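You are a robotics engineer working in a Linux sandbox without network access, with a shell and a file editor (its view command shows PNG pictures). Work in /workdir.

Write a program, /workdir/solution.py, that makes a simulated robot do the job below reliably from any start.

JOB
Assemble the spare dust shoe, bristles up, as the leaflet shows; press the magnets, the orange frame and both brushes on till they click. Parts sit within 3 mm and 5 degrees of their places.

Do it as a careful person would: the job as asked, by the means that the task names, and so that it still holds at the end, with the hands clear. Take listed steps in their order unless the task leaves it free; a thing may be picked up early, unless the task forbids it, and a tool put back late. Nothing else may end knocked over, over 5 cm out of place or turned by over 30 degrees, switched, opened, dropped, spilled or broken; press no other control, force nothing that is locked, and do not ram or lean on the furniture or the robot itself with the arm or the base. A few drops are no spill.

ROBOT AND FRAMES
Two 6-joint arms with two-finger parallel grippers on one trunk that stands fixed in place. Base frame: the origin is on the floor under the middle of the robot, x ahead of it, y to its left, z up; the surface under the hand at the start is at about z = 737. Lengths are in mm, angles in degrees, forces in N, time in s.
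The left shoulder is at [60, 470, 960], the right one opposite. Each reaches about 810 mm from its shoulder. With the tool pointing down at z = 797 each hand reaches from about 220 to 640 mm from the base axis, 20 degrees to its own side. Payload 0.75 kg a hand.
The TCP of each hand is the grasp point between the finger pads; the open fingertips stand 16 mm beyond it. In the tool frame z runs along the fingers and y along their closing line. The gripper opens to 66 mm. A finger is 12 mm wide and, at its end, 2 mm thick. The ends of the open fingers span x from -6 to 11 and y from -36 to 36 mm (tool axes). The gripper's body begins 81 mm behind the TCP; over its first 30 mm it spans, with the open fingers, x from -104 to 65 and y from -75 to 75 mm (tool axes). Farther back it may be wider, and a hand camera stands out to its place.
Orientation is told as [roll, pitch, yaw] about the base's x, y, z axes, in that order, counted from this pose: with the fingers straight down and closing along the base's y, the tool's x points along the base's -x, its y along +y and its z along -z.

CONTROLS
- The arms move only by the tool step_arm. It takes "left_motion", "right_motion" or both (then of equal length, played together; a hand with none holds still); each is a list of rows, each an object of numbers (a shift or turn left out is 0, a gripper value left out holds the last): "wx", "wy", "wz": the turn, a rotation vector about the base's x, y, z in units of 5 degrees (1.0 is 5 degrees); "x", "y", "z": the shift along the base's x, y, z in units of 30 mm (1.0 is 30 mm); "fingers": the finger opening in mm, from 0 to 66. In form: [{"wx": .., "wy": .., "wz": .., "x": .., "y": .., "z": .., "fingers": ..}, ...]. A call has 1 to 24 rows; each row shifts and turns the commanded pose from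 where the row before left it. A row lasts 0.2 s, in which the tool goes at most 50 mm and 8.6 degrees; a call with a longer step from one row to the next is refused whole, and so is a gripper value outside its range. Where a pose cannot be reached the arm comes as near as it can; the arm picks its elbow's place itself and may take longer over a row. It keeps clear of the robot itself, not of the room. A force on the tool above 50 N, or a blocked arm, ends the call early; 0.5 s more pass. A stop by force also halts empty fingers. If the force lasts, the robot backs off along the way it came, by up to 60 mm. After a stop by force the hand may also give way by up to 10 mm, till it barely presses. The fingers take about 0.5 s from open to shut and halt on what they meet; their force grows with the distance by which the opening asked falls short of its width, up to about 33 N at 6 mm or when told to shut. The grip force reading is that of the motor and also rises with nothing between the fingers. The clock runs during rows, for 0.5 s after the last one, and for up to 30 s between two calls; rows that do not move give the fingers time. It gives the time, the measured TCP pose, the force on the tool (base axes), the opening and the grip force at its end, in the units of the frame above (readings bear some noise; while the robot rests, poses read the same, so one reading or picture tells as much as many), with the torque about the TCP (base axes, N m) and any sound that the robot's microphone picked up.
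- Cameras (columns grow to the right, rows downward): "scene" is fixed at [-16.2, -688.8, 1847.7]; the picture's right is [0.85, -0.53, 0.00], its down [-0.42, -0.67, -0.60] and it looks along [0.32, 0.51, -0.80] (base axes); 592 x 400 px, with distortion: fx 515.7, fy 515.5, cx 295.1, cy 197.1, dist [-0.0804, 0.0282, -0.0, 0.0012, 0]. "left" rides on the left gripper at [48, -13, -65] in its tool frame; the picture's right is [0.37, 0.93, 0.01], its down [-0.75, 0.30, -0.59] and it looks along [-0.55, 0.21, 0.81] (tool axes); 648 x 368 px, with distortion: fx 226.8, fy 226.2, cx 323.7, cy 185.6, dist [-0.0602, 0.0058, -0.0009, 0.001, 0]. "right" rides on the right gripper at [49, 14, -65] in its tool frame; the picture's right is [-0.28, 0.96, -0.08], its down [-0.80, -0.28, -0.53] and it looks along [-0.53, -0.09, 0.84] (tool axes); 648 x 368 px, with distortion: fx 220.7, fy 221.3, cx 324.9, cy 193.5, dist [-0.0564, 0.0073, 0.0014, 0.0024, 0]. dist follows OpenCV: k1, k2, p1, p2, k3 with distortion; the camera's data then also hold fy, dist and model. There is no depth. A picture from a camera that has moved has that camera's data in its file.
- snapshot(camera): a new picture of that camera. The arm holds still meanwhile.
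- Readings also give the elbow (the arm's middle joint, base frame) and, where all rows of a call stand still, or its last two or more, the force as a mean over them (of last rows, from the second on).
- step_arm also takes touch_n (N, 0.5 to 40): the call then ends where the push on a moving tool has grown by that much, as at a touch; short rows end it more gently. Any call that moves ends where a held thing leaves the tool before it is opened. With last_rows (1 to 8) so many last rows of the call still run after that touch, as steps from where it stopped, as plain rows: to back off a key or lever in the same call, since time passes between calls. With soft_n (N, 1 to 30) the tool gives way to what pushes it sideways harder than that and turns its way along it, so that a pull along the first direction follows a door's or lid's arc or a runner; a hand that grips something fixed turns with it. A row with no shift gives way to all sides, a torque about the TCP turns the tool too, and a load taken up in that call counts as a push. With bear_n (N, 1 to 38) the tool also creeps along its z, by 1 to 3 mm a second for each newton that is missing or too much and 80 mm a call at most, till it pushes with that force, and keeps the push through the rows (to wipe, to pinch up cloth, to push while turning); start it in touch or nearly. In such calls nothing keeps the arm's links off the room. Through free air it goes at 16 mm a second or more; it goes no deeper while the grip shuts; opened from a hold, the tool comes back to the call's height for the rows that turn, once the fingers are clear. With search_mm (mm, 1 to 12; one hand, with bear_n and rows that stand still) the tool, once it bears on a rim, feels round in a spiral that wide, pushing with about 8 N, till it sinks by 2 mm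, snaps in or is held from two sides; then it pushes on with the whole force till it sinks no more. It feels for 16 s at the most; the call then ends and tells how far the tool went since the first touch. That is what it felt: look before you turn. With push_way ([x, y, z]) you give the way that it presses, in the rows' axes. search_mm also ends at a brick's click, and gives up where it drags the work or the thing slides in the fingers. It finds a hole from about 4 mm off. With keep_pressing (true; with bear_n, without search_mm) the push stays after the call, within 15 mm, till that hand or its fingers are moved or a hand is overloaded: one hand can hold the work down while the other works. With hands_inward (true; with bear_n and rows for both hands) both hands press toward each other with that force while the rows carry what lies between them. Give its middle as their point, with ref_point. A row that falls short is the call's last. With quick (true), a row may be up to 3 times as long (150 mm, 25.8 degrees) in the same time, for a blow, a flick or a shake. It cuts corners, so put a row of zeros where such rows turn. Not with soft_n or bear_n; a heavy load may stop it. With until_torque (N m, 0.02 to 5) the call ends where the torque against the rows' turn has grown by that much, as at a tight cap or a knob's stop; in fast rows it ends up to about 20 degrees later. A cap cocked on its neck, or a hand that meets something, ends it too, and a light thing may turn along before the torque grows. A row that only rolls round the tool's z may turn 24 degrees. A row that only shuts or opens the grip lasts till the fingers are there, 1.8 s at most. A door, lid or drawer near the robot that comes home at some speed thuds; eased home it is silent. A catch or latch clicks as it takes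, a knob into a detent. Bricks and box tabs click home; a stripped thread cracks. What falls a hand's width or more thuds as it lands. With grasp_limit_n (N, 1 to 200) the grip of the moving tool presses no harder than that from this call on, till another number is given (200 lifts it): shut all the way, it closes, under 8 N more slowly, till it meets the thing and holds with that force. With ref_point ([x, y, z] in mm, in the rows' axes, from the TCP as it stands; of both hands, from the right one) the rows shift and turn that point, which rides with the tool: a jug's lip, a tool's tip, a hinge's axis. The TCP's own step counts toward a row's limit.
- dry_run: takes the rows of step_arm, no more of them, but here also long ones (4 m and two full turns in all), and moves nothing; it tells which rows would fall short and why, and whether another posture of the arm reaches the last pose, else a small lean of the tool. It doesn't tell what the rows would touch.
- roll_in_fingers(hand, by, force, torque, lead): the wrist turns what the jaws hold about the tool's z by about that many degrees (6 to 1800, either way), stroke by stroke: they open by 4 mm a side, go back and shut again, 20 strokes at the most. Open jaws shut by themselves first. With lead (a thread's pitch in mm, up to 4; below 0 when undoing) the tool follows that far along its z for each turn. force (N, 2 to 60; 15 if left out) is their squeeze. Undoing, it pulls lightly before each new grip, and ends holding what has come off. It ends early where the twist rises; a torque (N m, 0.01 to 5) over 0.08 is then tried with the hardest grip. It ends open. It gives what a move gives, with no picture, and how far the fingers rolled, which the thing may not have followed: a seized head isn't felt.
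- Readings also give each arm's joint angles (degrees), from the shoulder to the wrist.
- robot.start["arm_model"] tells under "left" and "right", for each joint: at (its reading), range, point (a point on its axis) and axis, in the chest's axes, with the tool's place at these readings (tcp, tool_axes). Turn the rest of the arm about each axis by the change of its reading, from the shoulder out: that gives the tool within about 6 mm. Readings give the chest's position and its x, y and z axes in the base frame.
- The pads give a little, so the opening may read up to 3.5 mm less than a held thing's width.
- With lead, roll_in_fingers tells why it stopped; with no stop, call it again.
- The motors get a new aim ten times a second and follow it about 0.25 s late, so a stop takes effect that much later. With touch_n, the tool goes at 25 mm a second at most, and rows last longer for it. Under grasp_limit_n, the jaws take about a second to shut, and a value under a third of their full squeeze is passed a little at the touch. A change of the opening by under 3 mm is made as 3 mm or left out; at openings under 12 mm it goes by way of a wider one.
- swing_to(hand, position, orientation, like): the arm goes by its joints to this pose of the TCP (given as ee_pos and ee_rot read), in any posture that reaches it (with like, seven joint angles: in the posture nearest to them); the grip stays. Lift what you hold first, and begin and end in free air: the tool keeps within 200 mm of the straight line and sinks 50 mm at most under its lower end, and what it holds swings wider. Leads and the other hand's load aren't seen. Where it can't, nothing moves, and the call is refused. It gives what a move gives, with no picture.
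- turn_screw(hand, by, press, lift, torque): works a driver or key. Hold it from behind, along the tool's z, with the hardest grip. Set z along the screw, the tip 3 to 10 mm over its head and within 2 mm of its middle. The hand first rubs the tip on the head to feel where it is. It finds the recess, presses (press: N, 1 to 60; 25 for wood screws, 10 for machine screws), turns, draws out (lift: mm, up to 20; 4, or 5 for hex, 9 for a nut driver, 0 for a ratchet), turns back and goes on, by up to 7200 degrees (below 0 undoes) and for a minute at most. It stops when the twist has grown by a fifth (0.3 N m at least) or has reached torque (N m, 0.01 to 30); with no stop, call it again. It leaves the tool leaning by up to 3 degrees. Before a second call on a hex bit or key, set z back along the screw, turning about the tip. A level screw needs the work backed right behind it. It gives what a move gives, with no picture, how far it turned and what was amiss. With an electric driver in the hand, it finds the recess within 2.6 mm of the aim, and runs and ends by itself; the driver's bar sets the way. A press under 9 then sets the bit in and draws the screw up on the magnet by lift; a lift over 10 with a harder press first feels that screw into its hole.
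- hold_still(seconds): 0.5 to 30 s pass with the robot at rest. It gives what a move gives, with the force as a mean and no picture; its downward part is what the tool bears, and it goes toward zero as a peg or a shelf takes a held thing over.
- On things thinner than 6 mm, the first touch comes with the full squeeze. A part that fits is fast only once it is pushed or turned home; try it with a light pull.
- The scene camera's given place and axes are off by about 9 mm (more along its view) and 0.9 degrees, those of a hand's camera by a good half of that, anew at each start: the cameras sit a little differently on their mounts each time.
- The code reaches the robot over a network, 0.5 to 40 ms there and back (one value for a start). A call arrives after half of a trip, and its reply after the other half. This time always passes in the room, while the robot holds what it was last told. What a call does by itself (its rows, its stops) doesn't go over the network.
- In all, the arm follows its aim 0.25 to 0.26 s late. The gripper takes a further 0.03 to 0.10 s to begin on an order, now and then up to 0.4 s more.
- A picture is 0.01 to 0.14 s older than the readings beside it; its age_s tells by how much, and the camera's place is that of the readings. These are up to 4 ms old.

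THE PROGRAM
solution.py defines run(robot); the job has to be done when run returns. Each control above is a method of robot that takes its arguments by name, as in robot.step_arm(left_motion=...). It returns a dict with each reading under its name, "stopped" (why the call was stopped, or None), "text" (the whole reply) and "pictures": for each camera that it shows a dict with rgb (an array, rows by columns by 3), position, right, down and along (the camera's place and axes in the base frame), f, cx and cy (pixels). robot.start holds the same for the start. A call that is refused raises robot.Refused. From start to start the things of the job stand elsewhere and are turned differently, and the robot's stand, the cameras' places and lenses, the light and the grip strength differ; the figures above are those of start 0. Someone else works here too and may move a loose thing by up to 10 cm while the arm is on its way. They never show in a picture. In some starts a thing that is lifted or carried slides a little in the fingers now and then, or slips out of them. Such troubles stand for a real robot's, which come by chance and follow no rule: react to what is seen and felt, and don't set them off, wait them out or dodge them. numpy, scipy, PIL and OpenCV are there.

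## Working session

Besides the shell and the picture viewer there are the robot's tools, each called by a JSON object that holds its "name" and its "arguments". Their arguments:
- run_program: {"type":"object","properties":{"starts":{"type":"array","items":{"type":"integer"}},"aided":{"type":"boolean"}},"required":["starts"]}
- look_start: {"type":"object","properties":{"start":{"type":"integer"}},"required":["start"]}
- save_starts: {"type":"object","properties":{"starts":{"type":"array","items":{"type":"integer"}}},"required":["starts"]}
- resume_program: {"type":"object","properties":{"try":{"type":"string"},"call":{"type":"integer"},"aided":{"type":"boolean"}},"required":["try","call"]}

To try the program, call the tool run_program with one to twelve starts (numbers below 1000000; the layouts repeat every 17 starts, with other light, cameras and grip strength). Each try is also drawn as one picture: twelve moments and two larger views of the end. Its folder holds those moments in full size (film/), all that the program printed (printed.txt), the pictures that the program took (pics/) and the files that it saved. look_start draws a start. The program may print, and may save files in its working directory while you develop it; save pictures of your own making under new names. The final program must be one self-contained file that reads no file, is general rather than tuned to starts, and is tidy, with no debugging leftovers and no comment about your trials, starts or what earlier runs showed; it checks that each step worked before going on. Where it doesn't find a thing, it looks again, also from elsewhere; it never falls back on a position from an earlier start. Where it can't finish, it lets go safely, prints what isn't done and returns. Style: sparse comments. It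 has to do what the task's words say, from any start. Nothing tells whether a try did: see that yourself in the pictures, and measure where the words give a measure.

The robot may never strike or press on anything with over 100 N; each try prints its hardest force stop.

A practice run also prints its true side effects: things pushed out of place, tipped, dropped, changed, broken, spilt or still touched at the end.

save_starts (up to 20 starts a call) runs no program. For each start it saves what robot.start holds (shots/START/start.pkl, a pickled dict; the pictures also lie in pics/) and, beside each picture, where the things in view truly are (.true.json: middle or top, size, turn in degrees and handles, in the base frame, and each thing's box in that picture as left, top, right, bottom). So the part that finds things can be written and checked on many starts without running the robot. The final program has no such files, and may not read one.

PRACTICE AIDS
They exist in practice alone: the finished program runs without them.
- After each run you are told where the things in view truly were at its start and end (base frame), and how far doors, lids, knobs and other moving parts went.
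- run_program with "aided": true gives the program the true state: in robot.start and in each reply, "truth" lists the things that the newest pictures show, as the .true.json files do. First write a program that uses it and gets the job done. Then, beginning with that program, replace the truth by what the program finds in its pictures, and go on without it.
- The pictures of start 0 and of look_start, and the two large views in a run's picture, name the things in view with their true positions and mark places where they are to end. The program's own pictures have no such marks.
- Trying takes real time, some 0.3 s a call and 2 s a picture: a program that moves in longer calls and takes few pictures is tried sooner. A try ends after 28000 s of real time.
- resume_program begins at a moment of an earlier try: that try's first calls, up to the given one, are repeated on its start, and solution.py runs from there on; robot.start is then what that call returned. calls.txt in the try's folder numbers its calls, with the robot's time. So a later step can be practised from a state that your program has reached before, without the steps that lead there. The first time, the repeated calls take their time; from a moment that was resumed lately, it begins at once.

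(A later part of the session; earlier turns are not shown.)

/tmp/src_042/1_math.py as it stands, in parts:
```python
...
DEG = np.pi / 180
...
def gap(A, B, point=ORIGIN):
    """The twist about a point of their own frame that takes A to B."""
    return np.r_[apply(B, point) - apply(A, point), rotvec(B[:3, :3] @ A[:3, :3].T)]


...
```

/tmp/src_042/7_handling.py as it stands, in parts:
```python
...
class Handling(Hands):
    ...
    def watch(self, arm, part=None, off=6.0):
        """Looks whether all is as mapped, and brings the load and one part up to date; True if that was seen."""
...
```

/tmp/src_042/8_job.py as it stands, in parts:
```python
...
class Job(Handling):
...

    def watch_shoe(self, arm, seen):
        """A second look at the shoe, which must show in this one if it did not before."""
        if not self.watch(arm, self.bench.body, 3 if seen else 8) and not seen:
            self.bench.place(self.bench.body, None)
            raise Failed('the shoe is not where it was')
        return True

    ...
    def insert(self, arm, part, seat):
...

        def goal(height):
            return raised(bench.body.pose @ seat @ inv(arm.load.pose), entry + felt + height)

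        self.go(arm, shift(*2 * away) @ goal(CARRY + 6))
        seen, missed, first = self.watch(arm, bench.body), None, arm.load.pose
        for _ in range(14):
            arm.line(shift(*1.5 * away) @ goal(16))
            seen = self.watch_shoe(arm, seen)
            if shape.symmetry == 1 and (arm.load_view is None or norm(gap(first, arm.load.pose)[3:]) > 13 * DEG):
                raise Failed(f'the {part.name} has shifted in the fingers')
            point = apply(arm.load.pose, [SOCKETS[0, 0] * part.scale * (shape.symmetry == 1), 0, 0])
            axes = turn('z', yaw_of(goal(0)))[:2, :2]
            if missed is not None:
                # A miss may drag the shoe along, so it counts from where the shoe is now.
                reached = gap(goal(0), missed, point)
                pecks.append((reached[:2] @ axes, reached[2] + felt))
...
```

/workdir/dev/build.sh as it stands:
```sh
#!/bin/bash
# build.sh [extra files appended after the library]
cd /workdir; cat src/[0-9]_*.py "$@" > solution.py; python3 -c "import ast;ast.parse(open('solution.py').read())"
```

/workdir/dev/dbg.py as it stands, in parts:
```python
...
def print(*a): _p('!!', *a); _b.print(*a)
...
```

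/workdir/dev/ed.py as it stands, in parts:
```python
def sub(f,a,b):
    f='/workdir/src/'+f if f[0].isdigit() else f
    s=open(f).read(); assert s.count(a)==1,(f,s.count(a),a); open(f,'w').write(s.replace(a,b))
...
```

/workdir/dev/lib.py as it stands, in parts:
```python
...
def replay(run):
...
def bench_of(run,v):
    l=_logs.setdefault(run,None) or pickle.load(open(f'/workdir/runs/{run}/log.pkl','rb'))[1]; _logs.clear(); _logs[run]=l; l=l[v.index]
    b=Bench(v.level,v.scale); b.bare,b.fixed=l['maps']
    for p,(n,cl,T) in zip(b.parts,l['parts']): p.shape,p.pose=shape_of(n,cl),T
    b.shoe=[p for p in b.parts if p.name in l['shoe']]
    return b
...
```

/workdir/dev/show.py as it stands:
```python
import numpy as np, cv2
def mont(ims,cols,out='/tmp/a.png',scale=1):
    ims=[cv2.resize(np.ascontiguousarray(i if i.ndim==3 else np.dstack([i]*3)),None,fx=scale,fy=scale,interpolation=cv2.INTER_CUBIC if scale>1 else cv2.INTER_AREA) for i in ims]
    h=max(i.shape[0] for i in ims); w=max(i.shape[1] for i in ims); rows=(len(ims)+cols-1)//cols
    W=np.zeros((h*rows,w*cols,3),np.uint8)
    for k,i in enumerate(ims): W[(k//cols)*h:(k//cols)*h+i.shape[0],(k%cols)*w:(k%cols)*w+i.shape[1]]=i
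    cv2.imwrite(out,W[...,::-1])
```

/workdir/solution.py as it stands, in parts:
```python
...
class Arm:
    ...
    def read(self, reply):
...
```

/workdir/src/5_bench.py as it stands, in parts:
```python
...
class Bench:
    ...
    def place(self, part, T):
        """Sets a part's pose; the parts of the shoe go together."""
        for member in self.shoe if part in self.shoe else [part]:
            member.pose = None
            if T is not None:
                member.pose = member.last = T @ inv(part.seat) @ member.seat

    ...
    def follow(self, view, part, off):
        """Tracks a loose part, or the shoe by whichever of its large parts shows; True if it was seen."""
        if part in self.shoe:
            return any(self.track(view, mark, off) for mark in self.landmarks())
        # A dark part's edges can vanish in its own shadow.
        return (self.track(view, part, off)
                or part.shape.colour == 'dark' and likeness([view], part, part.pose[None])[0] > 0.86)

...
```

View /tmp/a.png

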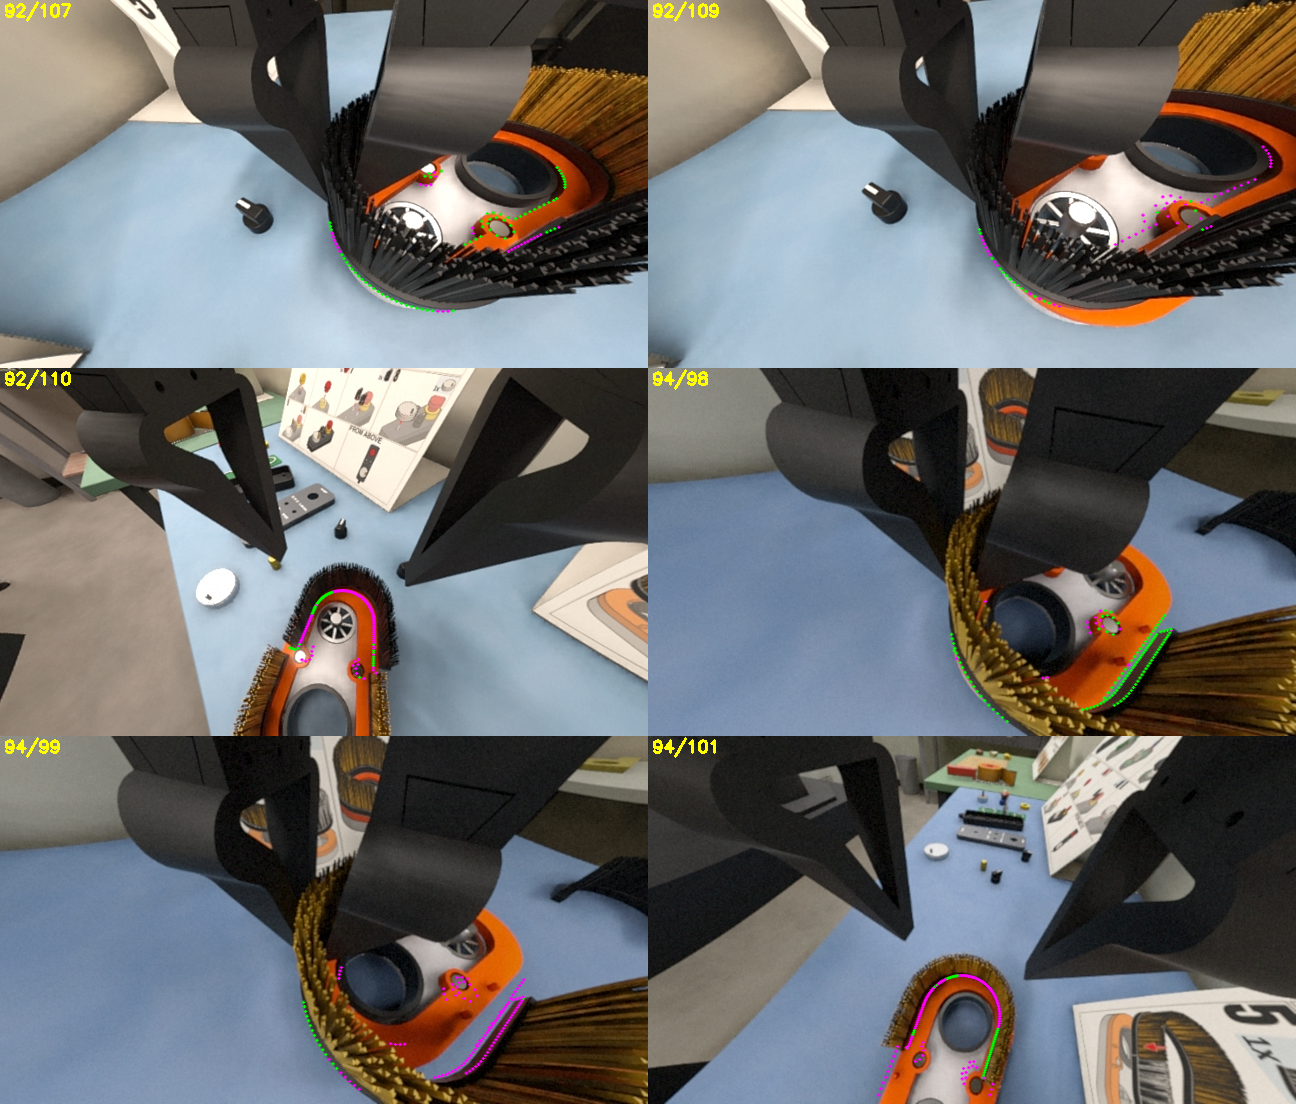

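```bash
cd /workdir/dev && python3 - <<'E'
from ed import *
sub('8_job.py', '''    def watch_shoe(self, arm, seen):
        """A second look at the shoe, which must show in this one if it did not before."""
        if not self.watch(arm, self.bench.body, 3 if seen else 8) and not seen:
            self.bench.place(self.bench.body, None)
''', '''    def watch_shoe(self, arm, seen, touched=False):
        """A second look at the shoe, which must show in this one if it did not before."""
        bench, body = self.bench, self.bench.body
        if not (self.watch(arm, body, 3 if seen else 8) or touched and bench.follow(self.view, body, 8) or seen):
            bench.place(body, None)
''')
sub('8_job.py', "seen = self.watch_shoe(arm, seen)", "seen = self.watch_shoe(arm, seen, missed is not None)")
E
cat > /tmp/g.py <<'E'
from lib import *
for run,i in (('042_start94',99),('042_start94',100),('042_start92',109)):
    vs=replay(run); b=bench_of(run,vs[i])
    for p in b.parts: p.last=p.pose
    T=b.body.pose; print(b.follow(vs[i],b.body,8),gap(T,b.body.pose,b.body.middle)/[1,1,1,DEG,DEG,DEG])
E
python3 - < /tmp/g.py; cd ..; dev/build.sh dev/dbg.py
```

```text
True [ 6.7  -3.29  0.    0.    0.   -2.66]
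True [ 6.87 -2.74  0.    0.    0.   -2.65]
True [-3.68  2.18  0.    0.    0.    2.07]
```

{"name": "run_program", "arguments": {"starts": [99,100,101,102,104,109,111,114]}}

```text
start 99: the program ran to its end; ended at 973 s after 549 calls; force stops 0; side effects: none; picture: runs/043_start99/film.png
truly, at the start (base frame, mm): dust shoe body middle [464.0, 112.0, 752.0], turned -116.0 degrees; spindle collar middle [291.0, 287.0, 755.0], turned -50.0 degrees; hose grille middle [388.0, -52.0, 754.0], turned 28.0 degrees; magnet plug middle [533.0, -12.0, 750.0], turned 112.0 degrees; magnet plug middle [272.0, -72.0, 750.0], turned 66.0 degrees; brush frame middle [330.0, 100.0, 752.0], turned -88.0 degrees; wide brush middle [404.0, 401.0, 766.0], turned 69.0 degrees; narrow brush middle [493.0, -157.0, 766.0], turned -142.0 degrees; leaflet middle [669.0, 128.0, 877.0], turned -88.0 degrees; crank handle middle [425.0, 491.0, 755.0], turned -57.0 degrees; selector knob middle [527.0, 462.0, 756.0], turned -139.0 degrees; jog wheel middle [327.0, 534.0, 756.0], turned -123.0 degrees
truly, at the end (base frame, mm): dust shoe body middle [440.0, 240.0, 752.0], turned 101.0 degrees; spindle collar middle [448.0, 202.0, 759.0], turned 42.0 degrees; hose grille middle [431.0, 287.0, 764.0], turned 56.0 degrees; magnet plug middle [412.0, 241.0, 761.0], turned 106.0 degrees; magnet plug middle [466.0, 252.0, 761.0], turned -171.0 degrees; brush frame middle [440.0, 240.0, 768.0], turned 101.0 degrees; wide brush middle [448.0, 198.0, 792.0], turned 101.0 degrees; narrow brush middle [431.0, 288.0, 792.0], turned 101.0 degrees; jog wheel middle [327.0, 534.0, 756.0], turned -123.0 degrees; crank handle middle [425.0, 491.0, 755.0], turned -57.0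 degrees; front shell middle [388.0, 651.0, 751.0], turned -97.0 degrees; selector knob middle [527.0, 462.0, 756.0], turned -139.0 degrees; selector knob middle [520.0, 637.0, 756.0], turned -38.0 degrees; controller case middle [417.0, 775.0, 755.0], turned -96.0 degrees
Trying again: something stands on the free table.
The dust shoe is assembled.

start 100: the program ran to its end; ended at 964 s after 528 calls; force stops 0; side effects: none; picture: runs/043_start100/film.png
truly, at the start (base frame, mm): dust shoe body middle [486.0, 78.0, 757.0], turned -92.0 degrees; spindle collar middle [516.0, 234.0, 760.0], turned -82.0 degrees; hose grille middle [359.0, -185.0, 759.0], turned 0.0 degrees; magnet plug middle [277.0, 92.0, 755.0], turned -71.0 degrees; magnet plug middle [577.0, 70.0, 755.0], turned 135.0 degrees; brush frame middle [354.0, 101.0, 757.0], turned -107.0 degrees; wide brush middle [512.0, 362.0, 770.0], turned -88.0 degrees; narrow brush middle [493.0, -161.0, 770.0], turned -16.0 degrees
truly, at the end (base frame, mm): dust shoe body middle [401.0, 295.0, 757.0], turned 96.0 degrees; spindle collar middle [405.0, 258.0, 763.0], turned -74.0 degrees; hose grille middle [396.0, 341.0, 768.0], turned -167.0 degrees; magnet plug middle [426.0, 304.0, 766.0], turned -36.0 degrees; brush frame middle [401.0, 295.0, 772.0], turned 96.0 degrees; wide brush middle [405.0, 255.0, 795.0], turned 96.0 degrees; narrow brush middle [396.0, 341.0, 795.0], turned 96.0 degrees; crank handle middle [460.0, 532.0, 760.0], turned -91.0 degrees; front shell middle [449.0, 597.0, 756.0], turned -103.0 degrees; selector knob middle [501.0, 458.0, 761.0], turned -54.0 degrees; selector knob middle [557.0, 511.0, 761.0], turned -88.0 degrees; controller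 case middle [486.0, 716.0, 759.0], turned -90.0 degrees
Trying again: the body has moved.
The dust shoe is assembled.

start 101: the program ran to its end; ended at 1093 s after 614 calls; force stops 0; side effects: none; picture: runs/043_start101/film.png
truly, at the start (base frame, mm): dust shoe body middle [513.0, 18.0, 744.0], turned -100.0 degrees; spindle collar middle [390.0, 303.0, 747.0], turned 5.0 degrees; hose grille middle [400.0, -208.0, 747.0], turned 116.0 degrees; magnet plug middle [460.0, -216.0, 742.0], turned 87.0 degrees; magnet plug middle [600.0, -150.0, 742.0], turned 129.0 degrees; brush frame middle [364.0, -77.0, 745.0], turned -107.0 degrees; wide brush middle [498.0, -143.0, 758.0], turned -114.0 degrees; narrow brush middle [441.0, 180.0, 758.0], turned 57.0 degrees; leaflet middle [681.0, 99.0, 870.0], turned -88.0 degrees
truly, at the end (base frame, mm): dust shoe body middle [404.0, 199.0, 744.0], turned 7.0 degrees; spindle collar middle [367.0, 194.0, 751.0], turned -124.0 degrees; hose grille middle [448.0, 204.0, 756.0], turned 8.0 degrees; magnet plug middle [413.0, 174.0, 753.0], turned 97.0 degrees; magnet plug middle [407.0, 225.0, 753.0], turned -60.0 degrees; brush frame middle [404.0, 199.0, 760.0], turned 7.0 degrees; wide brush middle [365.0, 194.0, 782.0], turned 7.0 degrees; narrow brush middle [449.0, 204.0, 782.0], turned 7.0 degrees; jog wheel middle [333.0, 445.0, 747.0], turned -73.0 degrees; crank handle middle [428.0, 478.0, 747.0], turned -108.0 degrees; front shell middle [428.0, 623.0, 743.0], turned -87.0 degrees; selector knob middle [503.0, 474.0, 748.0], turned -64.0 degrees; controller case middle [406.0, 713.0, 746.0], turned -91.0 degrees; selector knob middle [576.0, 494.0, 748.0], turned -93.0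 degrees; circuit board middle [430.0, 774.0, 754.0], turned -85.0 degrees
Trying again: the wide brush has moved.
The dust shoe is assembled.

start 102: the program ran to its end; ended at 1185 s after 689 calls; force stops 0; side effects: none; picture: runs/043_start102/film.png
truly, at the start (base frame, mm): dust shoe body middle [484.0, -35.0, 745.0], turned -109.0 degrees; spindle collar middle [277.0, 144.0, 748.0], turned 3.0 degrees; hose grille middle [321.0, -286.0, 747.0], turned 130.0 degrees; magnet plug middle [519.0, -182.0, 743.0], turned 120.0 degrees; magnet plug middle [684.0, -227.0, 743.0], turned 26.0 degrees; brush frame middle [360.0, -128.0, 745.0], turned -77.0 degrees; wide brush middle [369.0, 269.0, 759.0], turned -179.0 degrees; narrow brush middle [474.0, -237.0, 759.0], turned 93.0 degrees; leaflet middle [662.0, 60.0, 869.0], turned -88.0 degrees; jog wheel middle [367.0, 396.0, 748.0], turned -65.0 degrees; selector knob middle [470.0, 380.0, 749.0], turned -90.0 degrees; crank handle middle [392.0, 455.0, 748.0], turned -85.0 degrees
truly, at the end (base frame, mm): dust shoe body middle [399.0, 114.0, 745.0], turned -121.0 degrees; spindle collar middle [419.0, 147.0, 752.0], turned -154.0 degrees; hose grille middle [375.0, 72.0, 757.0], turned 15.0 degrees; magnet plug middle [372.0, 122.0, 754.0], turned -50.0 degrees; magnet plug middle [420.0, 94.0, 754.0], turned -61.0 degrees; brush frame middle [399.0, 114.0, 761.0], turned -121.0 degrees; wide brush middle [421.0, 150.0, 785.0], turned -121.0 degrees; narrow brush middle [374.0, 72.0, 785.0], turned -121.0 degrees; jog wheel middle [367.0, 396.0, 748.0], turned -65.0 degrees; front shell middle [448.0, 523.0, 744.0], turned -94.0 degrees; selector knob middle [475.0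, 444.0, 749.0], turned -114.0 degrees; selector knob middle [470.0, 380.0, 749.0], turned -90.0 degrees; controller case middle [437.0, 648.0, 747.0], turned -73.0 degrees; circuit board middle [420.0, 726.0, 756.0], turned -88.0 degrees; wheel encoder middle [337.0, 808.0, 754.0], turned -88.0 degrees; leaflet middle [658.0, 635.0, 869.0], turned -88.0 degrees
Trying again: the right hand lost its hold.
Trying again: the left hand lost its hold.
The dust shoe is assembled.

start 104: the program ran to its end; ended at 1180 s after 708 calls; force stops 0; side effects: none; picture: runs/043_start104/film.png
truly, at the start (base frame, mm): dust shoe body middle [573.0, -4.0, 744.0], turned -82.0 degrees; spindle collar middle [469.0, 125.0, 747.0], turned -27.0 degrees; hose grille middle [399.0, -274.0, 746.0], turned 1.0 degrees; magnet plug middle [346.0, 15.0, 742.0], turned -31.0 degrees; magnet plug middle [424.0, -208.0, 742.0], turned -49.0 degrees; brush frame middle [424.0, -8.0, 744.0], turned -103.0 degrees; wide brush middle [595.0, 208.0, 758.0], turned 98.0 degrees; narrow brush middle [551.0, -201.0, 758.0], turned 20.0 degrees; crank handle middle [527.0, 378.0, 747.0], turned -113.0 degrees
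truly, at the end (base frame, mm): dust shoe body middle [429.0, 277.0, 744.0], turned 83.0 degrees; spindle collar middle [424.0, 239.0, 751.0], turned -38.0 degrees; hose grille middle [435.0, 325.0, 756.0], turned -142.0 degrees; magnet plug middle [457.0, 280.0, 753.0], turned -34.0 degrees; magnet plug middle [402.0, 287.0, 753.0], turned -98.0 degrees; brush frame middle [429.0, 277.0, 760.0], turned 83.0 degrees; wide brush middle [423.0, 235.0, 784.0], turned 83.0 degrees; narrow brush middle [435.0, 326.0, 784.0], turned 83.0 degrees; jog wheel middle [397.0, 467.0, 747.0], turned -45.0 degrees; controller case middle [481.0, 616.0, 746.0], turned -80.0 degrees; crank handle middle [527.0, 378.0, 747.0], turned -113.0 degrees; front shell middle [549.0, 522.0, 743.0], turned -83.0 degrees; selector knob middle [561.0, 455.0, 748.0], turned -106.0 degrees
Trying again: the wide brush has moved.
Trying again: the frame has shifted in the fingers.
The dust shoe is assembled.

start 109: the program ran to its end; ended at 836 s after 488 calls; force stops 0; side effects: none; picture: runs/043_start109/film.png
truly, at the start (base frame, mm): dust shoe body middle [496.0, 67.0, 738.0], turned -124.0 degrees; spindle collar middle [351.0, -148.0, 741.0], turned 66.0 degrees; hose grille middle [333.0, 257.0, 741.0], turned 145.0 degrees; magnet plug middle [291.0, -102.0, 736.0], turned -11.0 degrees; magnet plug middle [264.0, -7.0, 736.0], turned -145.0 degrees; brush frame middle [347.0, 28.0, 739.0], turned 96.0 degrees; wide brush middle [489.0, -164.0, 752.0], turned 34.0 degrees; narrow brush middle [456.0, 268.0, 752.0], turned 44.0 degrees; selector knob middle [550.0, 401.0, 742.0], turned -114.0 degrees; crank handle middle [423.0, 528.0, 741.0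], turned -80.0 degrees; leaflet middle [699.0, 63.0, 863.0], turned -93.0 degrees; jog wheel middle [343.0, 547.0, 742.0], turned -134.0 degrees
truly, at the end (base frame, mm): dust shoe body middle [406.0, 398.0, 738.0], turned 33.0 degrees; spindle collar middle [374.0, 377.0, 745.0], turned -43.0 degrees; hose grille middle [447.0, 424.0, 750.0], turned -12.0 degrees; magnet plug middle [397.0, 424.0, 748.0], turned 172.0 degrees; magnet plug middle [427.0, 378.0, 748.0], turned 101.0 degrees; brush frame middle [406.0, 398.0, 755.0], turned 33.0 degrees; wide brush middle [371.0, 375.0, 778.0], turned 33.0 degrees; narrow brush middle [447.0, 424.0, 778.0], turned 33.0 degrees; jog wheel middle [343.0, 547.0, 742.0], turned -134.0 degrees; selector knob middle [533.0, 511.0, 742.0], turned -65.0 degrees; front shell middle [493.0, 610.0, 737.0], turned -94.0 degrees; controller case middle [472.0, 732.0, 741.0], turned -111.0 degrees
The dust shoe is assembled.

start 111: the program ran to its end; ended at 1017 s after 593 calls; force stops 0; side effects: none; picture: runs/043_start111/film.png
truly, at the start (base frame, mm): dust shoe body middle [475.0, 80.0, 757.0], turned 74.0 degrees; spindle collar middle [322.0, 297.0, 760.0], turned 85.0 degrees; hose grille middle [340.0, -166.0, 760.0], turned 20.0 degrees; magnet plug middle [440.0, -190.0, 755.0], turned -59.0 degrees; magnet plug middle [391.0, -172.0, 755.0], turned 130.0 degrees; brush frame middle [341.0, 132.0, 758.0], turned 76.0 degrees; wide brush middle [459.0, 297.0, 771.0], turned -73.0 degrees; narrow brush middle [399.0, -105.0, 771.0], turned -88.0 degrees; selector knob middle [495.0, 459.0, 761.0], turned -48.0 degrees; crank handle middle [465.0, 489.0, 760.0], turned -74.0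 degrees; jog wheel middle [353.0, 516.0, 761.0], turned -108.0 degrees; leaflet middle [710.0, 29.0, 882.0], turned -91.0 degrees; selector knob middle [555.0, 556.0, 761.0], turned -104.0 degrees
truly, at the end (base frame, mm): dust shoe body middle [400.0, 367.0, 757.0], turned -49.0 degrees; spindle collar middle [375.0, 396.0, 764.0], turned -134.0 degrees; hose grille middle [430.0, 332.0, 769.0], turned 177.0 degrees; magnet plug middle [424.0, 380.0, 766.0], turned -78.0 degrees; magnet plug middle [384.0, 345.0, 766.0], turned 61.0 degrees; brush frame middle [400.0, 367.0, 773.0], turned -50.0 degrees; wide brush middle [373.0, 399.0, 796.0], turned -50.0 degrees; narrow brush middle [431.0, 331.0, 796.0], turned -50.0 degrees; jog wheel middle [353.0, 516.0, 761.0], turned -108.0 degrees; crank handle middle [465.0, 489.0, 760.0], turned -74.0 degrees; selector knob middle [495.0, 459.0, 761.0], turned -48.0 degrees; front shell middle [465.0, 625.0, 756.0], turned -93.0 degrees; selector knob middle [555.0, 556.0, 761.0], turned -104.0 degrees; controller case middle [450.0, 727.0, 760.0], turned -86.0 degrees
Trying again: the wide brush has moved.
Trying again: the left hand lost its hold.
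The dust shoe is assembled.

start 114: the program ran to its end; ended at 910 s after 514 calls; force stops 0; side effects: none; picture: runs/043_start114/film.png
truly, at the start (base frame, mm): dust shoe body middle [425.0, 59.0, 754.0], turned -85.0 degrees; spindle collar middle [433.0, 383.0, 757.0], turned 68.0 degrees; hose grille middle [290.0, -46.0, 756.0], turned 4.0 degrees; magnet plug middle [331.0, -162.0, 752.0], turned 116.0 degrees; magnet plug middle [473.0, 202.0, 752.0], turned -138.0 degrees; brush frame middle [300.0, 94.0, 754.0], turned -90.0 degrees; wide brush middle [362.0, 289.0, 768.0], turned 40.0 degrees; narrow brush middle [396.0, -121.0, 768.0], turned -60.0 degrees; jog wheel middle [341.0, 484.0, 757.0], turned -72.0 degrees; selector knob middle [500.0, 479.0, 757.0], turned -111.0 degrees; crank handle middle [506.0, 546.0, 756.0], turned -39.0 degrees; selector knob middle [548.0, 515.0, 757.0], turned -48.0 degrees; leaflet middle [644.0, 98.0, 878.0], turned -94.0 degrees; front shell middle [419.0, 634.0, 752.0], turned -99.0 degrees
truly, at the end (base frame, mm): dust shoe body middle [366.0, 301.0, 754.0], turned 117.0 degrees; spindle collar middle [383.0, 266.0, 761.0], turned -130.0 degrees; hose grille middle [345.0, 343.0, 766.0], turned 77.0 degrees; magnet plug middle [388.0, 319.0, 763.0], turned -102.0 degrees; magnet plug middle [338.0, 294.0, 763.0], turned -8.0 degrees; brush frame middle [366.0, 301.0, 770.0], turned 116.0 degrees; wide brush middle [385.0, 263.0, 794.0], turned 116.0 degrees; narrow brush middle [344.0, 344.0, 794.0], turned 116.0 degrees; jog wheel middle [341.0, 484.0, 757.0], turned -72.0 degrees; front shell middle [419.0, 634.0, 752.0], turned -99.0 degrees; selector knob middle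 [500.0, 479.0, 757.0], turned -111.0 degrees; crank handle middle [506.0, 546.0, 756.0], turned -39.0 degrees; selector knob middle [548.0, 515.0, 757.0], turned -48.0 degrees; controller case middle [416.0, 728.0, 756.0], turned -96.0 degrees
Trying again: the second magnet is not where it was.
The dust shoe is assembled.
```

```bash
cd /workdir && cp -r src /tmp/src_043 && dev/brief.sh 043 | grep -o -E "ins[^ ]*( \([th]#[0-9]+\)[.o]*)*" | tr -cd '.\n' | awk '{print length}' | sort -n | uniq -c | tr '\n' ';'; echo; dev/build.sh && wc -l solution.py && awk 'length>120' solution.py | wc -l; python3 -m pyflakes solution.py 2>&1 | head; grep -n -i -E "truth|open\(|pickle|debug|todo|start [0-9]|trial|imwrite" solution.py; grep -n "print(" solution.py; grep -n -E "^\s*# " solution.py | cut -c1-150; python3 - <<'E'
import ast,re
s=open('/workdir/solution.py').read(); t=ast.parse(s)
names={n.name for n in ast.walk(t) if isinstance(n,(ast.FunctionDef,ast.ClassDef))}|{x.id for n in t.body if isinstance(n,ast.Assign) for x in ast.walk(n.targets[0]) if isinstance(x,ast.Name)}
print([n for n in names if len(re.findall(r'\b'+n+r'\b',s))<2])
E
```

```text
      2 0;     45 1;      5 2;      5 3;      1 5;      1 12;
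2207 solution.py
0
python3.13: No module named pyflakes
1175:    def footprint(self, part):
1187:        nearest = np.min([self.footprint(part) for part in self.others(None)], 0)
1217:            allowed = allowed * (self.footprint(other) > 3)
1348:                heights = np.maximum(heights, np.float32(top) * (self.footprint(part.at(T)) < 1.5))
1620:            unseen *= bench.footprint(part) > 3
1825:        distance = bench.footprint(part)
1827:        nearness = {other: distance[bench.footprint(other) < 3].min() - other.shape.height / 2
1959:            blocked = {part: on_map(bench.footprint(part), apply(spots, points[points[:, 2] < 1])).min(1) < 24
1968:                if not self.set_aside(blocker, bench.footprint(body.at(spots[best])) > 25):
2179:                print(f'Trying again: {trouble}.')
2193:                print(f'The {arm.side} hand is not clear: {trouble}.')
2203:        print('The dust shoe is assembled.')
2206:        print(f'Stopped: {trouble}. Not fitted: {missing}.')
26:# ---------------------------------------------------------------- poses
103:# ---------------------------------------------------------------- arms
317:# ---------------------------------------------------------------- shapes
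318:# Drawing sizes; the kit's scale is measured. Body, frame and brushes share one frame of
319:# reference: its origin lies under the spindle bore and x points to the hose bore.
478:        # The open fingers wedge between the two walls, near the brush's centre of mass.
641:# ---------------------------------------------------------------- pictures
906:        # A magnet may mirror a brass thing in one half and show a pale highlight in the other.
1079:# ---------------------------------------------------------------- the bench
1195:        # What hides much of the table, as a leaflet does, leans back from its foot.
1318:        # A dark part's edges can vanish in its own shadow.
1429:# ---------------------------------------------------------------- looking and moving
1498:            # A load is best carried low, level and over the free table.
1676:# ---------------------------------------------------------------- handling
1878:# ---------------------------------------------------------------- the job
1918:            # It may have gone along with the body.
2042:                # A miss may drag the shoe along, so it counts from where the shoe is now.
2061:            # Only an edge of the fingertips gets into the frame's eye.
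[]
```

{"name": "run_program", "arguments": {"starts": [1700,1701,1702,1703,1704,1705,1706,1707,1708]}}

```text
start 1700: the program ran to its end; ended at 1358 s after 768 calls; force stops 0; side effects: none; picture: runs/044_start1700/film.png
truly, at the start (base frame, mm): dust shoe body middle [484.0, -35.0, 745.0], turned -109.0 degrees; spindle collar middle [277.0, 144.0, 748.0], turned 3.0 degrees; hose grille middle [321.0, -286.0, 747.0], turned 130.0 degrees; magnet plug middle [519.0, -182.0, 743.0], turned 109.0 degrees; magnet plug middle [684.0, -227.0, 743.0], turned 26.0 degrees; brush frame middle [360.0, -128.0, 745.0], turned -77.0 degrees; wide brush middle [369.0, 269.0, 759.0], turned -179.0 degrees; narrow brush middle [474.0, -237.0, 759.0], turned 93.0 degrees; leaflet middle [662.0, 60.0, 869.0], turned -88.0 degrees
truly, at the end (base frame, mm): dust shoe body middle [387.0, 115.0, 745.0], turned -116.0 degrees; spindle collar middle [405.0, 150.0, 752.0], turned -160.0 degrees; hose grille middle [366.0, 72.0, 757.0], turned 150.0 degrees; magnet plug middle [360.0, 121.0, 754.0], turned -50.0 degrees; magnet plug middle [409.0, 97.0, 754.0], turned -62.0 degrees; brush frame middle [387.0, 115.0, 761.0], turned -116.0 degrees; wide brush middle [406.0, 153.0, 785.0], turned -116.0 degrees; narrow brush middle [366.0, 71.0, 785.0], turned -116.0 degrees; crank handle middle [392.0, 455.0, 748.0], turned -85.0 degrees; jog wheel middle [367.0, 396.0, 748.0], turned -65.0 degrees; front shell middle [448.0, 523.0, 744.0], turned -94.0 degrees; selector knob middle [475.0, 444.0, 749.0], turned -114.0 degrees; selector knob middle [470.0, 380.0, 749.0], turned -90.0 degrees; controller case middle [437.0, 648.0, 747.0],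 turned -73.0 degrees; circuit board middle [420.0, 726.0, 756.0], turned -88.0 degrees; wheel encoder middle [337.0, 808.0, 754.0], turned -88.0 degrees
Trying again: the right arm does not reach.
Trying again: the first magnet is not where it was.
Trying again: the first magnet does not go in.
The dust shoe is assembled.

start 1701: the program ran to its end; ended at 1045 s after 592 calls; force stops 0; side effects: none; picture: runs/044_start1701/film.png
truly, at the start (base frame, mm): dust shoe body middle [450.0, 79.0, 741.0], turned -91.0 degrees; spindle collar middle [362.0, 233.0, 744.0], turned -103.0 degrees; hose grille middle [422.0, -123.0, 744.0], turned 21.0 degrees; magnet plug middle [394.0, -57.0, 740.0], turned -61.0 degrees; magnet plug middle [442.0, -77.0, 740.0], turned 155.0 degrees; brush frame middle [324.0, 57.0, 742.0], turned -100.0 degrees; wide brush middle [328.0, -127.0, 756.0], turned -169.0 degrees; narrow brush middle [495.0, 342.0, 756.0], turned 9.0 degrees; leaflet middle [656.0, -1.0, 866.0], turned -101.0 degrees
truly, at the end (base frame, mm): dust shoe body middle [398.0, 219.0, 741.0], turned 114.0 degrees; spindle collar middle [413.0, 184.0, 748.0], turned 140.0 degrees; hose grille middle [379.0, 262.0, 754.0], turned 29.0 degrees; magnet plug middle [420.0, 236.0, 751.0], turned -114.0 degrees; magnet plug middle [370.0, 214.0, 751.0], turned -149.0 degrees; brush frame middle [398.0, 219.0, 758.0], turned 113.0 degrees; wide brush middle [414.0, 181.0, 781.0], turned 113.0 degrees; narrow brush middle [379.0, 263.0, 781.0], turned 113.0 degrees; jog wheel middle [392.0, 496.0, 746.0], turned -57.0 degrees; crank handle middle [456.0, 460.0, 745.0], turned -147.0 degrees; front shell middle [487.0, 587.0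, 741.0], turned -107.0 degrees; selector knob middle [531.0, 486.0, 746.0], turned -79.0 degrees; selector knob middle [593.0, 415.0, 746.0], turned -56.0 degrees; controller case middle [487.0, 708.0, 744.0], turned -94.0 degrees
The dust shoe is assembled.

start 1702: the program ran to its end; ended at 1274 s after 759 calls; force stops 0; side effects: none; picture: runs/044_start1702/film.png
truly, at the start (base frame, mm): dust shoe body middle [573.0, -4.0, 744.0], turned -82.0 degrees; spindle collar middle [469.0, 125.0, 747.0], turned -27.0 degrees; hose grille middle [399.0, -274.0, 746.0], turned 1.0 degrees; magnet plug middle [346.0, 15.0, 742.0], turned -31.0 degrees; magnet plug middle [424.0, -208.0, 742.0], turned -49.0 degrees; brush frame middle [424.0, -8.0, 744.0], turned -103.0 degrees; wide brush middle [595.0, 208.0, 758.0], turned 98.0 degrees; narrow brush middle [551.0, -201.0, 758.0], turned 20.0 degrees
truly, at the end (base frame, mm): dust shoe body middle [430.0, -198.0, 744.0], turned -86.0 degrees; spindle collar middle [426.0, -159.0, 751.0], turned 71.0 degrees; hose grille middle [433.0, -246.0, 756.0], turned 8.0 degrees; magnet plug middle [458.0, -202.0, 753.0], turned -96.0 degrees; brush frame middle [430.0, -198.0, 760.0], turned -86.0 degrees; wide brush middle [426.0, -155.0, 784.0], turned -86.0 degrees; narrow brush middle [433.0, -247.0, 784.0], turned -86.0 degrees; jog wheel middle [397.0, 467.0, 747.0], turned -45.0 degrees; controller case middle [481.0, 616.0, 746.0], turned -80.0 degrees; front shell middle [549.0, 522.0, 743.0], turned -83.0 degrees
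Trying again: the body has moved.
Trying again: the left hand lost its hold.
Trying again: the right hand lost its hold.
The dust shoe is assembled.

start 1703: the program ran to its end; ended at 1023 s after 598 calls; force stops 1, the hardest at 50 N; side effects: none; picture: runs/044_start1703/film.png
truly, at the start (base frame, mm): dust shoe body middle [556.0, 84.0, 748.0], turned -80.0 degrees; spindle collar middle [479.0, 392.0, 751.0], turned 176.0 degrees; hose grille middle [446.0, -109.0, 751.0], turned -82.0 degrees; magnet plug middle [622.0, -97.0, 746.0], turned -36.0 degrees; magnet plug middle [352.0, -5.0, 746.0], turned -103.0 degrees; brush frame middle [405.0, 101.0, 749.0], turned -86.0 degrees; wide brush middle [540.0, 260.0, 762.0], turned -110.0 degrees; narrow brush middle [537.0, -84.0, 762.0], turned -84.0 degrees; selector knob middle [579.0, 507.0, 751.0], turned -71.0 degrees; leaflet middle [760.0, 161.0, 873.0], turned -91.0 degrees; jog wheel middle [494.0, 547.0, 751.0], turned -81.0 degrees; selector knob middle [675.0, 470.0, 751.0], turned -124.0 degrees; crank handle middle [577.0, 571.0, 751.0], turned -143.0 degrees
truly, at the end (base frame, mm): dust shoe body middle [460.0, 406.0, 748.0], turned 143.0 degrees; spindle collar middle [490.0, 382.0, 755.0], turned -173.0 degrees; hose grille middle [422.0, 434.0, 760.0], turned 8.0 degrees; magnet plug middle [471.0, 431.0, 757.0], turned 141.0 degrees; magnet plug middle [438.0, 388.0, 757.0], turned -66.0 degrees; brush frame middle [460.0, 406.0, 764.0], turned 143.0 degrees; wide brush middle [493.0, 380.0, 788.0], turned 143.0 degrees; narrow brush middle [421.0, 435.0, 788.0], turned 143.0 degrees; jog wheel middle [494.0, 547.0, 751.0], turned -81.0 degrees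; front shell middle [528.0, 641.0, 747.0], turned -96.0 degrees; crank handle middle [577.0, 571.0, 751.0], turned -143.0 degrees; controller case middle [483.0, 757.0, 750.0], turned -83.0 degrees
Trying again: the left hand was stopped.
The dust shoe is assembled.

start 1704: the program ran to its end; ended at 864 s after 494 calls; force stops 0; side effects: none; picture: runs/044_start1704/film.png
truly, at the start (base frame, mm): dust shoe body middle [461.0, 158.0, 747.0], turned -78.0 degrees; spindle collar middle [274.0, 334.0, 750.0], turned 48.0 degrees; hose grille middle [321.0, -35.0, 749.0], turned -176.0 degrees; magnet plug middle [377.0, -17.0, 745.0], turned -13.0 degrees; magnet plug middle [377.0, -80.0, 745.0], turned 122.0 degrees; brush frame middle [317.0, 127.0, 747.0], turned -94.0 degrees; wide brush middle [421.0, 383.0, 761.0], turned 88.0 degrees; narrow brush middle [458.0, -68.0, 761.0], turned 162.0 degrees; selector knob middle [500.0, 500.0, 751.0], turned -46.0 degrees; selector knob middle [438.0, 523.0, 751.0], turned -105.0 degrees; leaflet middle [658.0, 130.0, 872.0], turned -83.0 degrees; crank handle middle [418.0, 573.0, 750.0], turned -124.0 degrees; jog wheel middle [271.0, 561.0, 751.0], turned -102.0 degrees; front shell middle [337.0, 650.0, 746.0], turned -89.0 degrees
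truly, at the end (base frame, mm): dust shoe body middle [404.0, 282.0, 747.0], turned -58.0 degrees; spindle collar middle [384.0, 316.0, 754.0], turned -101.0 degrees; hose grille middle [429.0, 241.0, 759.0], turned -57.0 degrees; magnet plug middle [384.0, 262.0, 756.0], turned 32.0 degrees; magnet plug middle [431.0, 292.0, 756.0], turned 121.0 degrees; brush frame middle [404.0, 282.0, 763.0], turned -58.0 degrees; wide brush middle [381.0, 319.0, 787.0], turned -58.0 degrees; narrow brush middle [430.0, 241.0, 787.0], turned -58.0 degrees; jog wheel middle [271.0, 561.0, 751.0], turned -102.0 degrees; selector knob middle [438.0, 523.0, 751.0], turned -105.0 degrees; crank handle middle [418.0, 573.0, 750.0], turned -124.0 degrees; front shell middle [337.0, 650.0, 746.0], turned -89.0 degrees; selector knob middle [500.0, 500.0, 751.0], turned -46.0 degrees; controller case middle [342.0, 749.0, 750.0], turned -83.0 degrees; leaflet middle [584.0, 766.0, 872.0], turned -83.0 degrees
The dust shoe is assembled.

start 1705: the program ran to its end; ended at 834 s after 476 calls; force stops 0; side effects: none; picture: runs/044_start1705/film.png
truly, at the start (base frame, mm): dust shoe body middle [576.0, 57.0, 746.0], turned -88.0 degrees; spindle collar middle [570.0, 340.0, 749.0], turned -16.0 degrees; hose grille middle [434.0, -20.0, 748.0], turned 64.0 degrees; magnet plug middle [354.0, -135.0, 744.0], turned 19.0 degrees; magnet plug middle [491.0, -193.0, 744.0], turned 160.0 degrees; brush frame middle [426.0, 120.0, 747.0], turned 100.0 degrees; wide brush middle [541.0, -93.0, 760.0], turned 135.0 degrees; narrow brush middle [416.0, 319.0, 760.0], turned 113.0 degrees
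truly, at the end (base frame, mm): dust shoe body middle [448.0, 432.0, 746.0], turned 145.0 degrees; spindle collar middle [478.0, 411.0, 753.0], turned 89.0 degrees; hose grille middle [411.0, 458.0, 758.0], turned 55.0 degrees; magnet plug middle [428.0, 414.0, 755.0], turned -81.0 degrees; magnet plug middle [458.0, 457.0, 755.0], turned 146.0 degrees; brush frame middle [448.0, 432.0, 762.0], turned 145.0 degrees; wide brush middle [480.0, 409.0, 784.0], turned 145.0 degrees; narrow brush middle [410.0, 459.0, 784.0], turned 145.0 degrees; jog wheel middle [432.0, 556.0, 750.0], turned -147.0 degrees; front shell middle [551.0, 625.0, 746.0], turned -93.0 degrees; selector knob middle [598.0, 490.0, 751.0], turned -137.0 degrees; crank handle middle [612.0, 532.0, 750.0], turned -61.0 degrees; selector knob middle [655.0, 438.0, 751.0], turned -107.0 degrees
The dust shoe is assembled.

start 1706: the program ran to its end; ended at 1005 s after 574 calls; force stops 0; side effects: none; picture: runs/044_start1706/film.png
truly, at the start (base frame, mm): dust shoe body middle [545.0, 104.0, 750.0], turned -92.0 degrees; spindle collar middle [573.0, -66.0, 752.0], turned -9.0 degrees; hose grille middle [484.0, 333.0, 752.0], turned -2.0 degrees; magnet plug middle [467.0, -34.0, 748.0], turned -167.0 degrees; magnet plug middle [350.0, -36.0, 748.0], turned 116.0 degrees; brush frame middle [423.0, 138.0, 750.0], turned -89.0 degrees; wide brush middle [589.0, 299.0, 763.0], turned -82.0 degrees; narrow brush middle [449.0, -115.0, 763.0], turned 157.0 degrees; jog wheel middle [521.0, 511.0, 754.0], turned -43.0 degrees; crank handle middle [608.0, 506.0, 753.0], turned -59.0 degrees; selector knob middle [658.0, 436.0, 754.0], turned -147.0 degrees
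truly, at the end (base frame, mm): dust shoe body middle [448.0, 352.0, 750.0], turned 99.0 degrees; spindle collar middle [454.0, 315.0, 756.0], turned 49.0 degrees; hose grille middle [441.0, 398.0, 762.0], turned 9.0 degrees; magnet plug middle [421.0, 354.0, 759.0], turned 139.0 degrees; magnet plug middle [474.0, 363.0, 759.0], turned 146.0 degrees; brush frame middle [448.0, 352.0, 765.0], turned 99.0 degrees; wide brush middle [455.0, 312.0, 788.0], turned 99.0 degrees; narrow brush middle [441.0, 399.0, 788.0], turned 99.0 degrees; jog wheel middle [521.0, 511.0, 754.0], turned -43.0 degrees; crank handle middle [608.0, 506.0, 753.0], turned -59.0 degrees; front shell middle [594.0, 625.0, 749.0], turned -96.0 degrees; selector knob middle [658.0, 436.0, 754.0], turned -147.0 degrees
Trying again: the narrow brush has moved.
Trying again: the second magnet is not where it was.
The dust shoe is assembled.

start 1707: the program ran to its end; ended at 1116 s after 650 calls; force stops 0; side effects: none; picture: runs/044_start1707/film.png
truly, at the start (base frame, mm): dust shoe body middle [496.0, 67.0, 738.0], turned -124.0 degrees; spindle collar middle [351.0, -149.0, 741.0], turned 66.0 degrees; hose grille middle [334.0, 257.0, 741.0], turned 145.0 degrees; magnet plug middle [291.0, -102.0, 736.0], turned -11.0 degrees; magnet plug middle [264.0, -7.0, 736.0], turned -145.0 degrees; brush frame middle [347.0, 28.0, 739.0], turned 96.0 degrees; wide brush middle [489.0, -164.0, 752.0], turned 34.0 degrees; narrow brush middle [456.0, 268.0, 752.0], turned 44.0 degrees; selector knob middle [551.0, 401.0, 742.0], turned -114.0 degrees; leaflet middle [699.0, 63.0, 863.0], turned -93.0 degrees; crank handle middle [424.0, 528.0, 741.0], turned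 -80.0 degrees; selector knob middle [534.0, 511.0, 742.0], turned -65.0 degrees; jog wheel middle [343.0, 547.0, 742.0], turned -134.0 degrees
truly, at the end (base frame, mm): dust shoe body middle [414.0, 394.0, 738.0], turned 48.0 degrees; spindle collar middle [388.0, 366.0, 745.0], turned -12.0 degrees; hose grille middle [445.0, 430.0, 750.0], turned -178.0 degrees; magnet plug middle [397.0, 418.0, 748.0], turned -163.0 degrees; magnet plug middle [438.0, 381.0, 748.0], turned -31.0 degrees; brush frame middle [414.0, 394.0, 755.0], turned 48.0 degrees; wide brush middle [385.0, 363.0, 778.0], turned 48.0 degrees; narrow brush middle [446.0, 430.0, 778.0], turned 48.0 degrees; jog wheel middle [343.0, 547.0, 742.0], turned -134.0 degrees; crank handle middle [424.0, 528.0, 741.0], turned -80.0 degrees; selector knob middle [534.0, 511.0, 742.0], turned -65.0 degrees; front shell middle [493.0, 609.0, 737.0], turned -94.0 degrees; selector knob middle [551.0, 401.0, 742.0], turned -114.0 degrees; controller case middle [472.0, 732.0, 741.0], turned -111.0 degrees
Trying again: the wide brush is not home.
Trying again: something stands on the free table.
The dust shoe is assembled.

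start 1708: the program ran to its end; ended at 1306 s after 775 calls; force stops 0; side effects: none; picture: runs/044_start1708/film.png
truly, at the start (base frame, mm): dust shoe body middle [479.0, -9.0, 752.0], turned -87.0 degrees; spindle collar middle [316.0, 250.0, 755.0], turned -132.0 degrees; hose grille middle [363.0, -242.0, 754.0], turned -166.0 degrees; magnet plug middle [389.0, -189.0, 750.0], turned 64.0 degrees; magnet plug middle [447.0, -139.0, 750.0], turned 176.0 degrees; brush frame middle [357.0, 78.0, 752.0], turned 90.0 degrees; wide brush middle [394.0, 307.0, 766.0], turned 89.0 degrees; narrow brush middle [462.0, -226.0, 766.0], turned 118.0 degrees; leaflet middle [687.0, -30.0, 876.0], turned -83.0 degrees; selector knob middle [559.0, 378.0, 755.0], turned -127.0 degrees; crank handle middle [444.0, 429.0, 754.0], turned -47.0 degrees; jog wheel middle [329.0, 451.0, 755.0], turned -105.0 degrees; selector knob middle [558.0, 426.0, 755.0], turned -92.0 degrees
truly, at the end (base frame, mm): dust shoe body middle [464.0, 285.0, 752.0], turned 180.0 degrees; spindle collar middle [503.0, 285.0, 759.0], turned -42.0 degrees; hose grille middle [417.0, 285.0, 764.0], turned -90.0 degrees; magnet plug middle [458.0, 258.0, 761.0], turned -37.0 degrees; magnet plug middle [458.0, 313.0, 761.0], turned 102.0 degrees; brush frame middle [464.0, 285.0, 768.0], turned 180.0 degrees; wide brush middle [506.0, 285.0, 792.0], turned 180.0 degrees; narrow brush middle [416.0, 285.0, 792.0], turned 180.0 degrees; jog wheel middle [329.0, 451.0, 755.0], turned -105.0 degrees; front shell middle [429.0, 530.0, 750.0], turned -90.0 degrees; crank handle middle [444.0, 429.0, 754.0], turned -47.0 degrees; controller case middle [440.0, 663.0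, 754.0], turned -105.0 degrees; selector knob middle [558.0, 426.0, 755.0], turned -92.0 degrees; selector knob middle [559.0, 378.0, 755.0], turned -127.0 degrees; circuit board middle [445.0, 745.0, 762.0], turned -88.0 degrees
Trying again: the left hand lost its hold.
Trying again: the first magnet does not go in.
The dust shoe is assembled.
```

```bash
cd /workdir/runs/044_start1703 && ls . | head; grep -n -i -B5 -A3 "stop" calls.txt | cut -c1-170 | head -24; ls pics | head -4; ls pics | wc -l; cd ../044_start1702; ls pics/*.png | tail -3; grep -c -i snap calls.txt
```

```text
calls.txt
film
film.png
pics
printed.txt
solution.py
000_left.json
000_left.png
000_right.json
000_right.png
228
pics/791_right.png
pics/796_right.png
pics/800_right.png
145
```

```bash
cd /workdir/runs/044_start1703 && grep -n swing calls.txt | cut -c1-120; n=$(grep -n swing calls.txt | tail -1 | cut -d: -f1); sed -n "$((n-22)),$((n))p" calls.txt | cut -c1-130; ls pics/*.png | tr '\n' ' ' | sed 's/pics\///g;s/.png//g' | cut -c1-1400
```

```text
1:1 0.8 s swing_to
3:3 4.7 s swing_to
444:444 783.3 s swing_to
422 753.1 s step_arm
423 754.4 s step_arm
424 756.6 s step_arm
425 758.8 s step_arm
426 759.9 s hold_still
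427 759.9 s snapshot
428 761.2 s step_arm
429 763.2 s step_arm
430 764.2 s hold_still
431 764.2 s snapshot
432 766.4 s step_arm
433 768.3 s step_arm
434 770.7 s step_arm
435 772.0 s step_arm
436 773.4 s step_arm
437 774.7 s step_arm
438 776.0 s step_arm
439 777.0 s step_arm
440 778.3 s step_arm
441 780.5 s step_arm
442 781.6 s step_arm
443 782.5 s step_arm
444 783.3 s swing_to
000_left 000_right 000_scene 008_left 012_left 015_left 021_right 024_right 028_right 032_right 036_right 041_right 045_right 050_left 054_left 059_left 063_left 067_left 070_left 074_left 079_right 084_left 089_right 093_right 098_right 103_left 106_left 112_left 116_left 125_left 128_left 133_left 139_left 147_left 150_left 158_left 165_left 169_left 178_left 185_left 188_left 196_left 199_left 211_right 215_right 220_right 224_right 233_right 236_right 245_right 252_right 255_right 263_right 272_left 275_left 286_left 289_left 299_left 304_left 311_left 314_left 320_left 325_left 328_left 337_left 350_left 354_left 364_right 367_right 375_right 384_left 387_left 397_left 404_left 408_left 416_left 419_left 430_left 434_left 445_left 448_left 453_left 459_left 462_left 472_left 476_left 493_left 496_left 499_left 503_right 506_right 509_right 514_left 518_left 529_left 532_left 538_left 543_left 546_left 553_left 558_left 562_left 578_right 581_right 587_right 591_right 599_left 602_left 608_left 613_left 616_left 626_left 631_left 635_left 
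```

```bash
cd /workdir/dev && python3 - <<'E'
import cv2,numpy as np
from show import mont
ims=[]
for r,n in (('1703','472_left'),('1703','476_left'),('1703','496_left'),('1702','796_right')):
    im=np.ascontiguousarray(cv2.imread(f'/workdir/runs/044_start{r}/pics/{n}.png')[::-1,::-1,::-1]); cv2.putText(im,r+'/'+n,(4,16),0,.55,(255,255,0),2); ims.append(im)
mont(ims,2)
E
```

```text
(no output)
```

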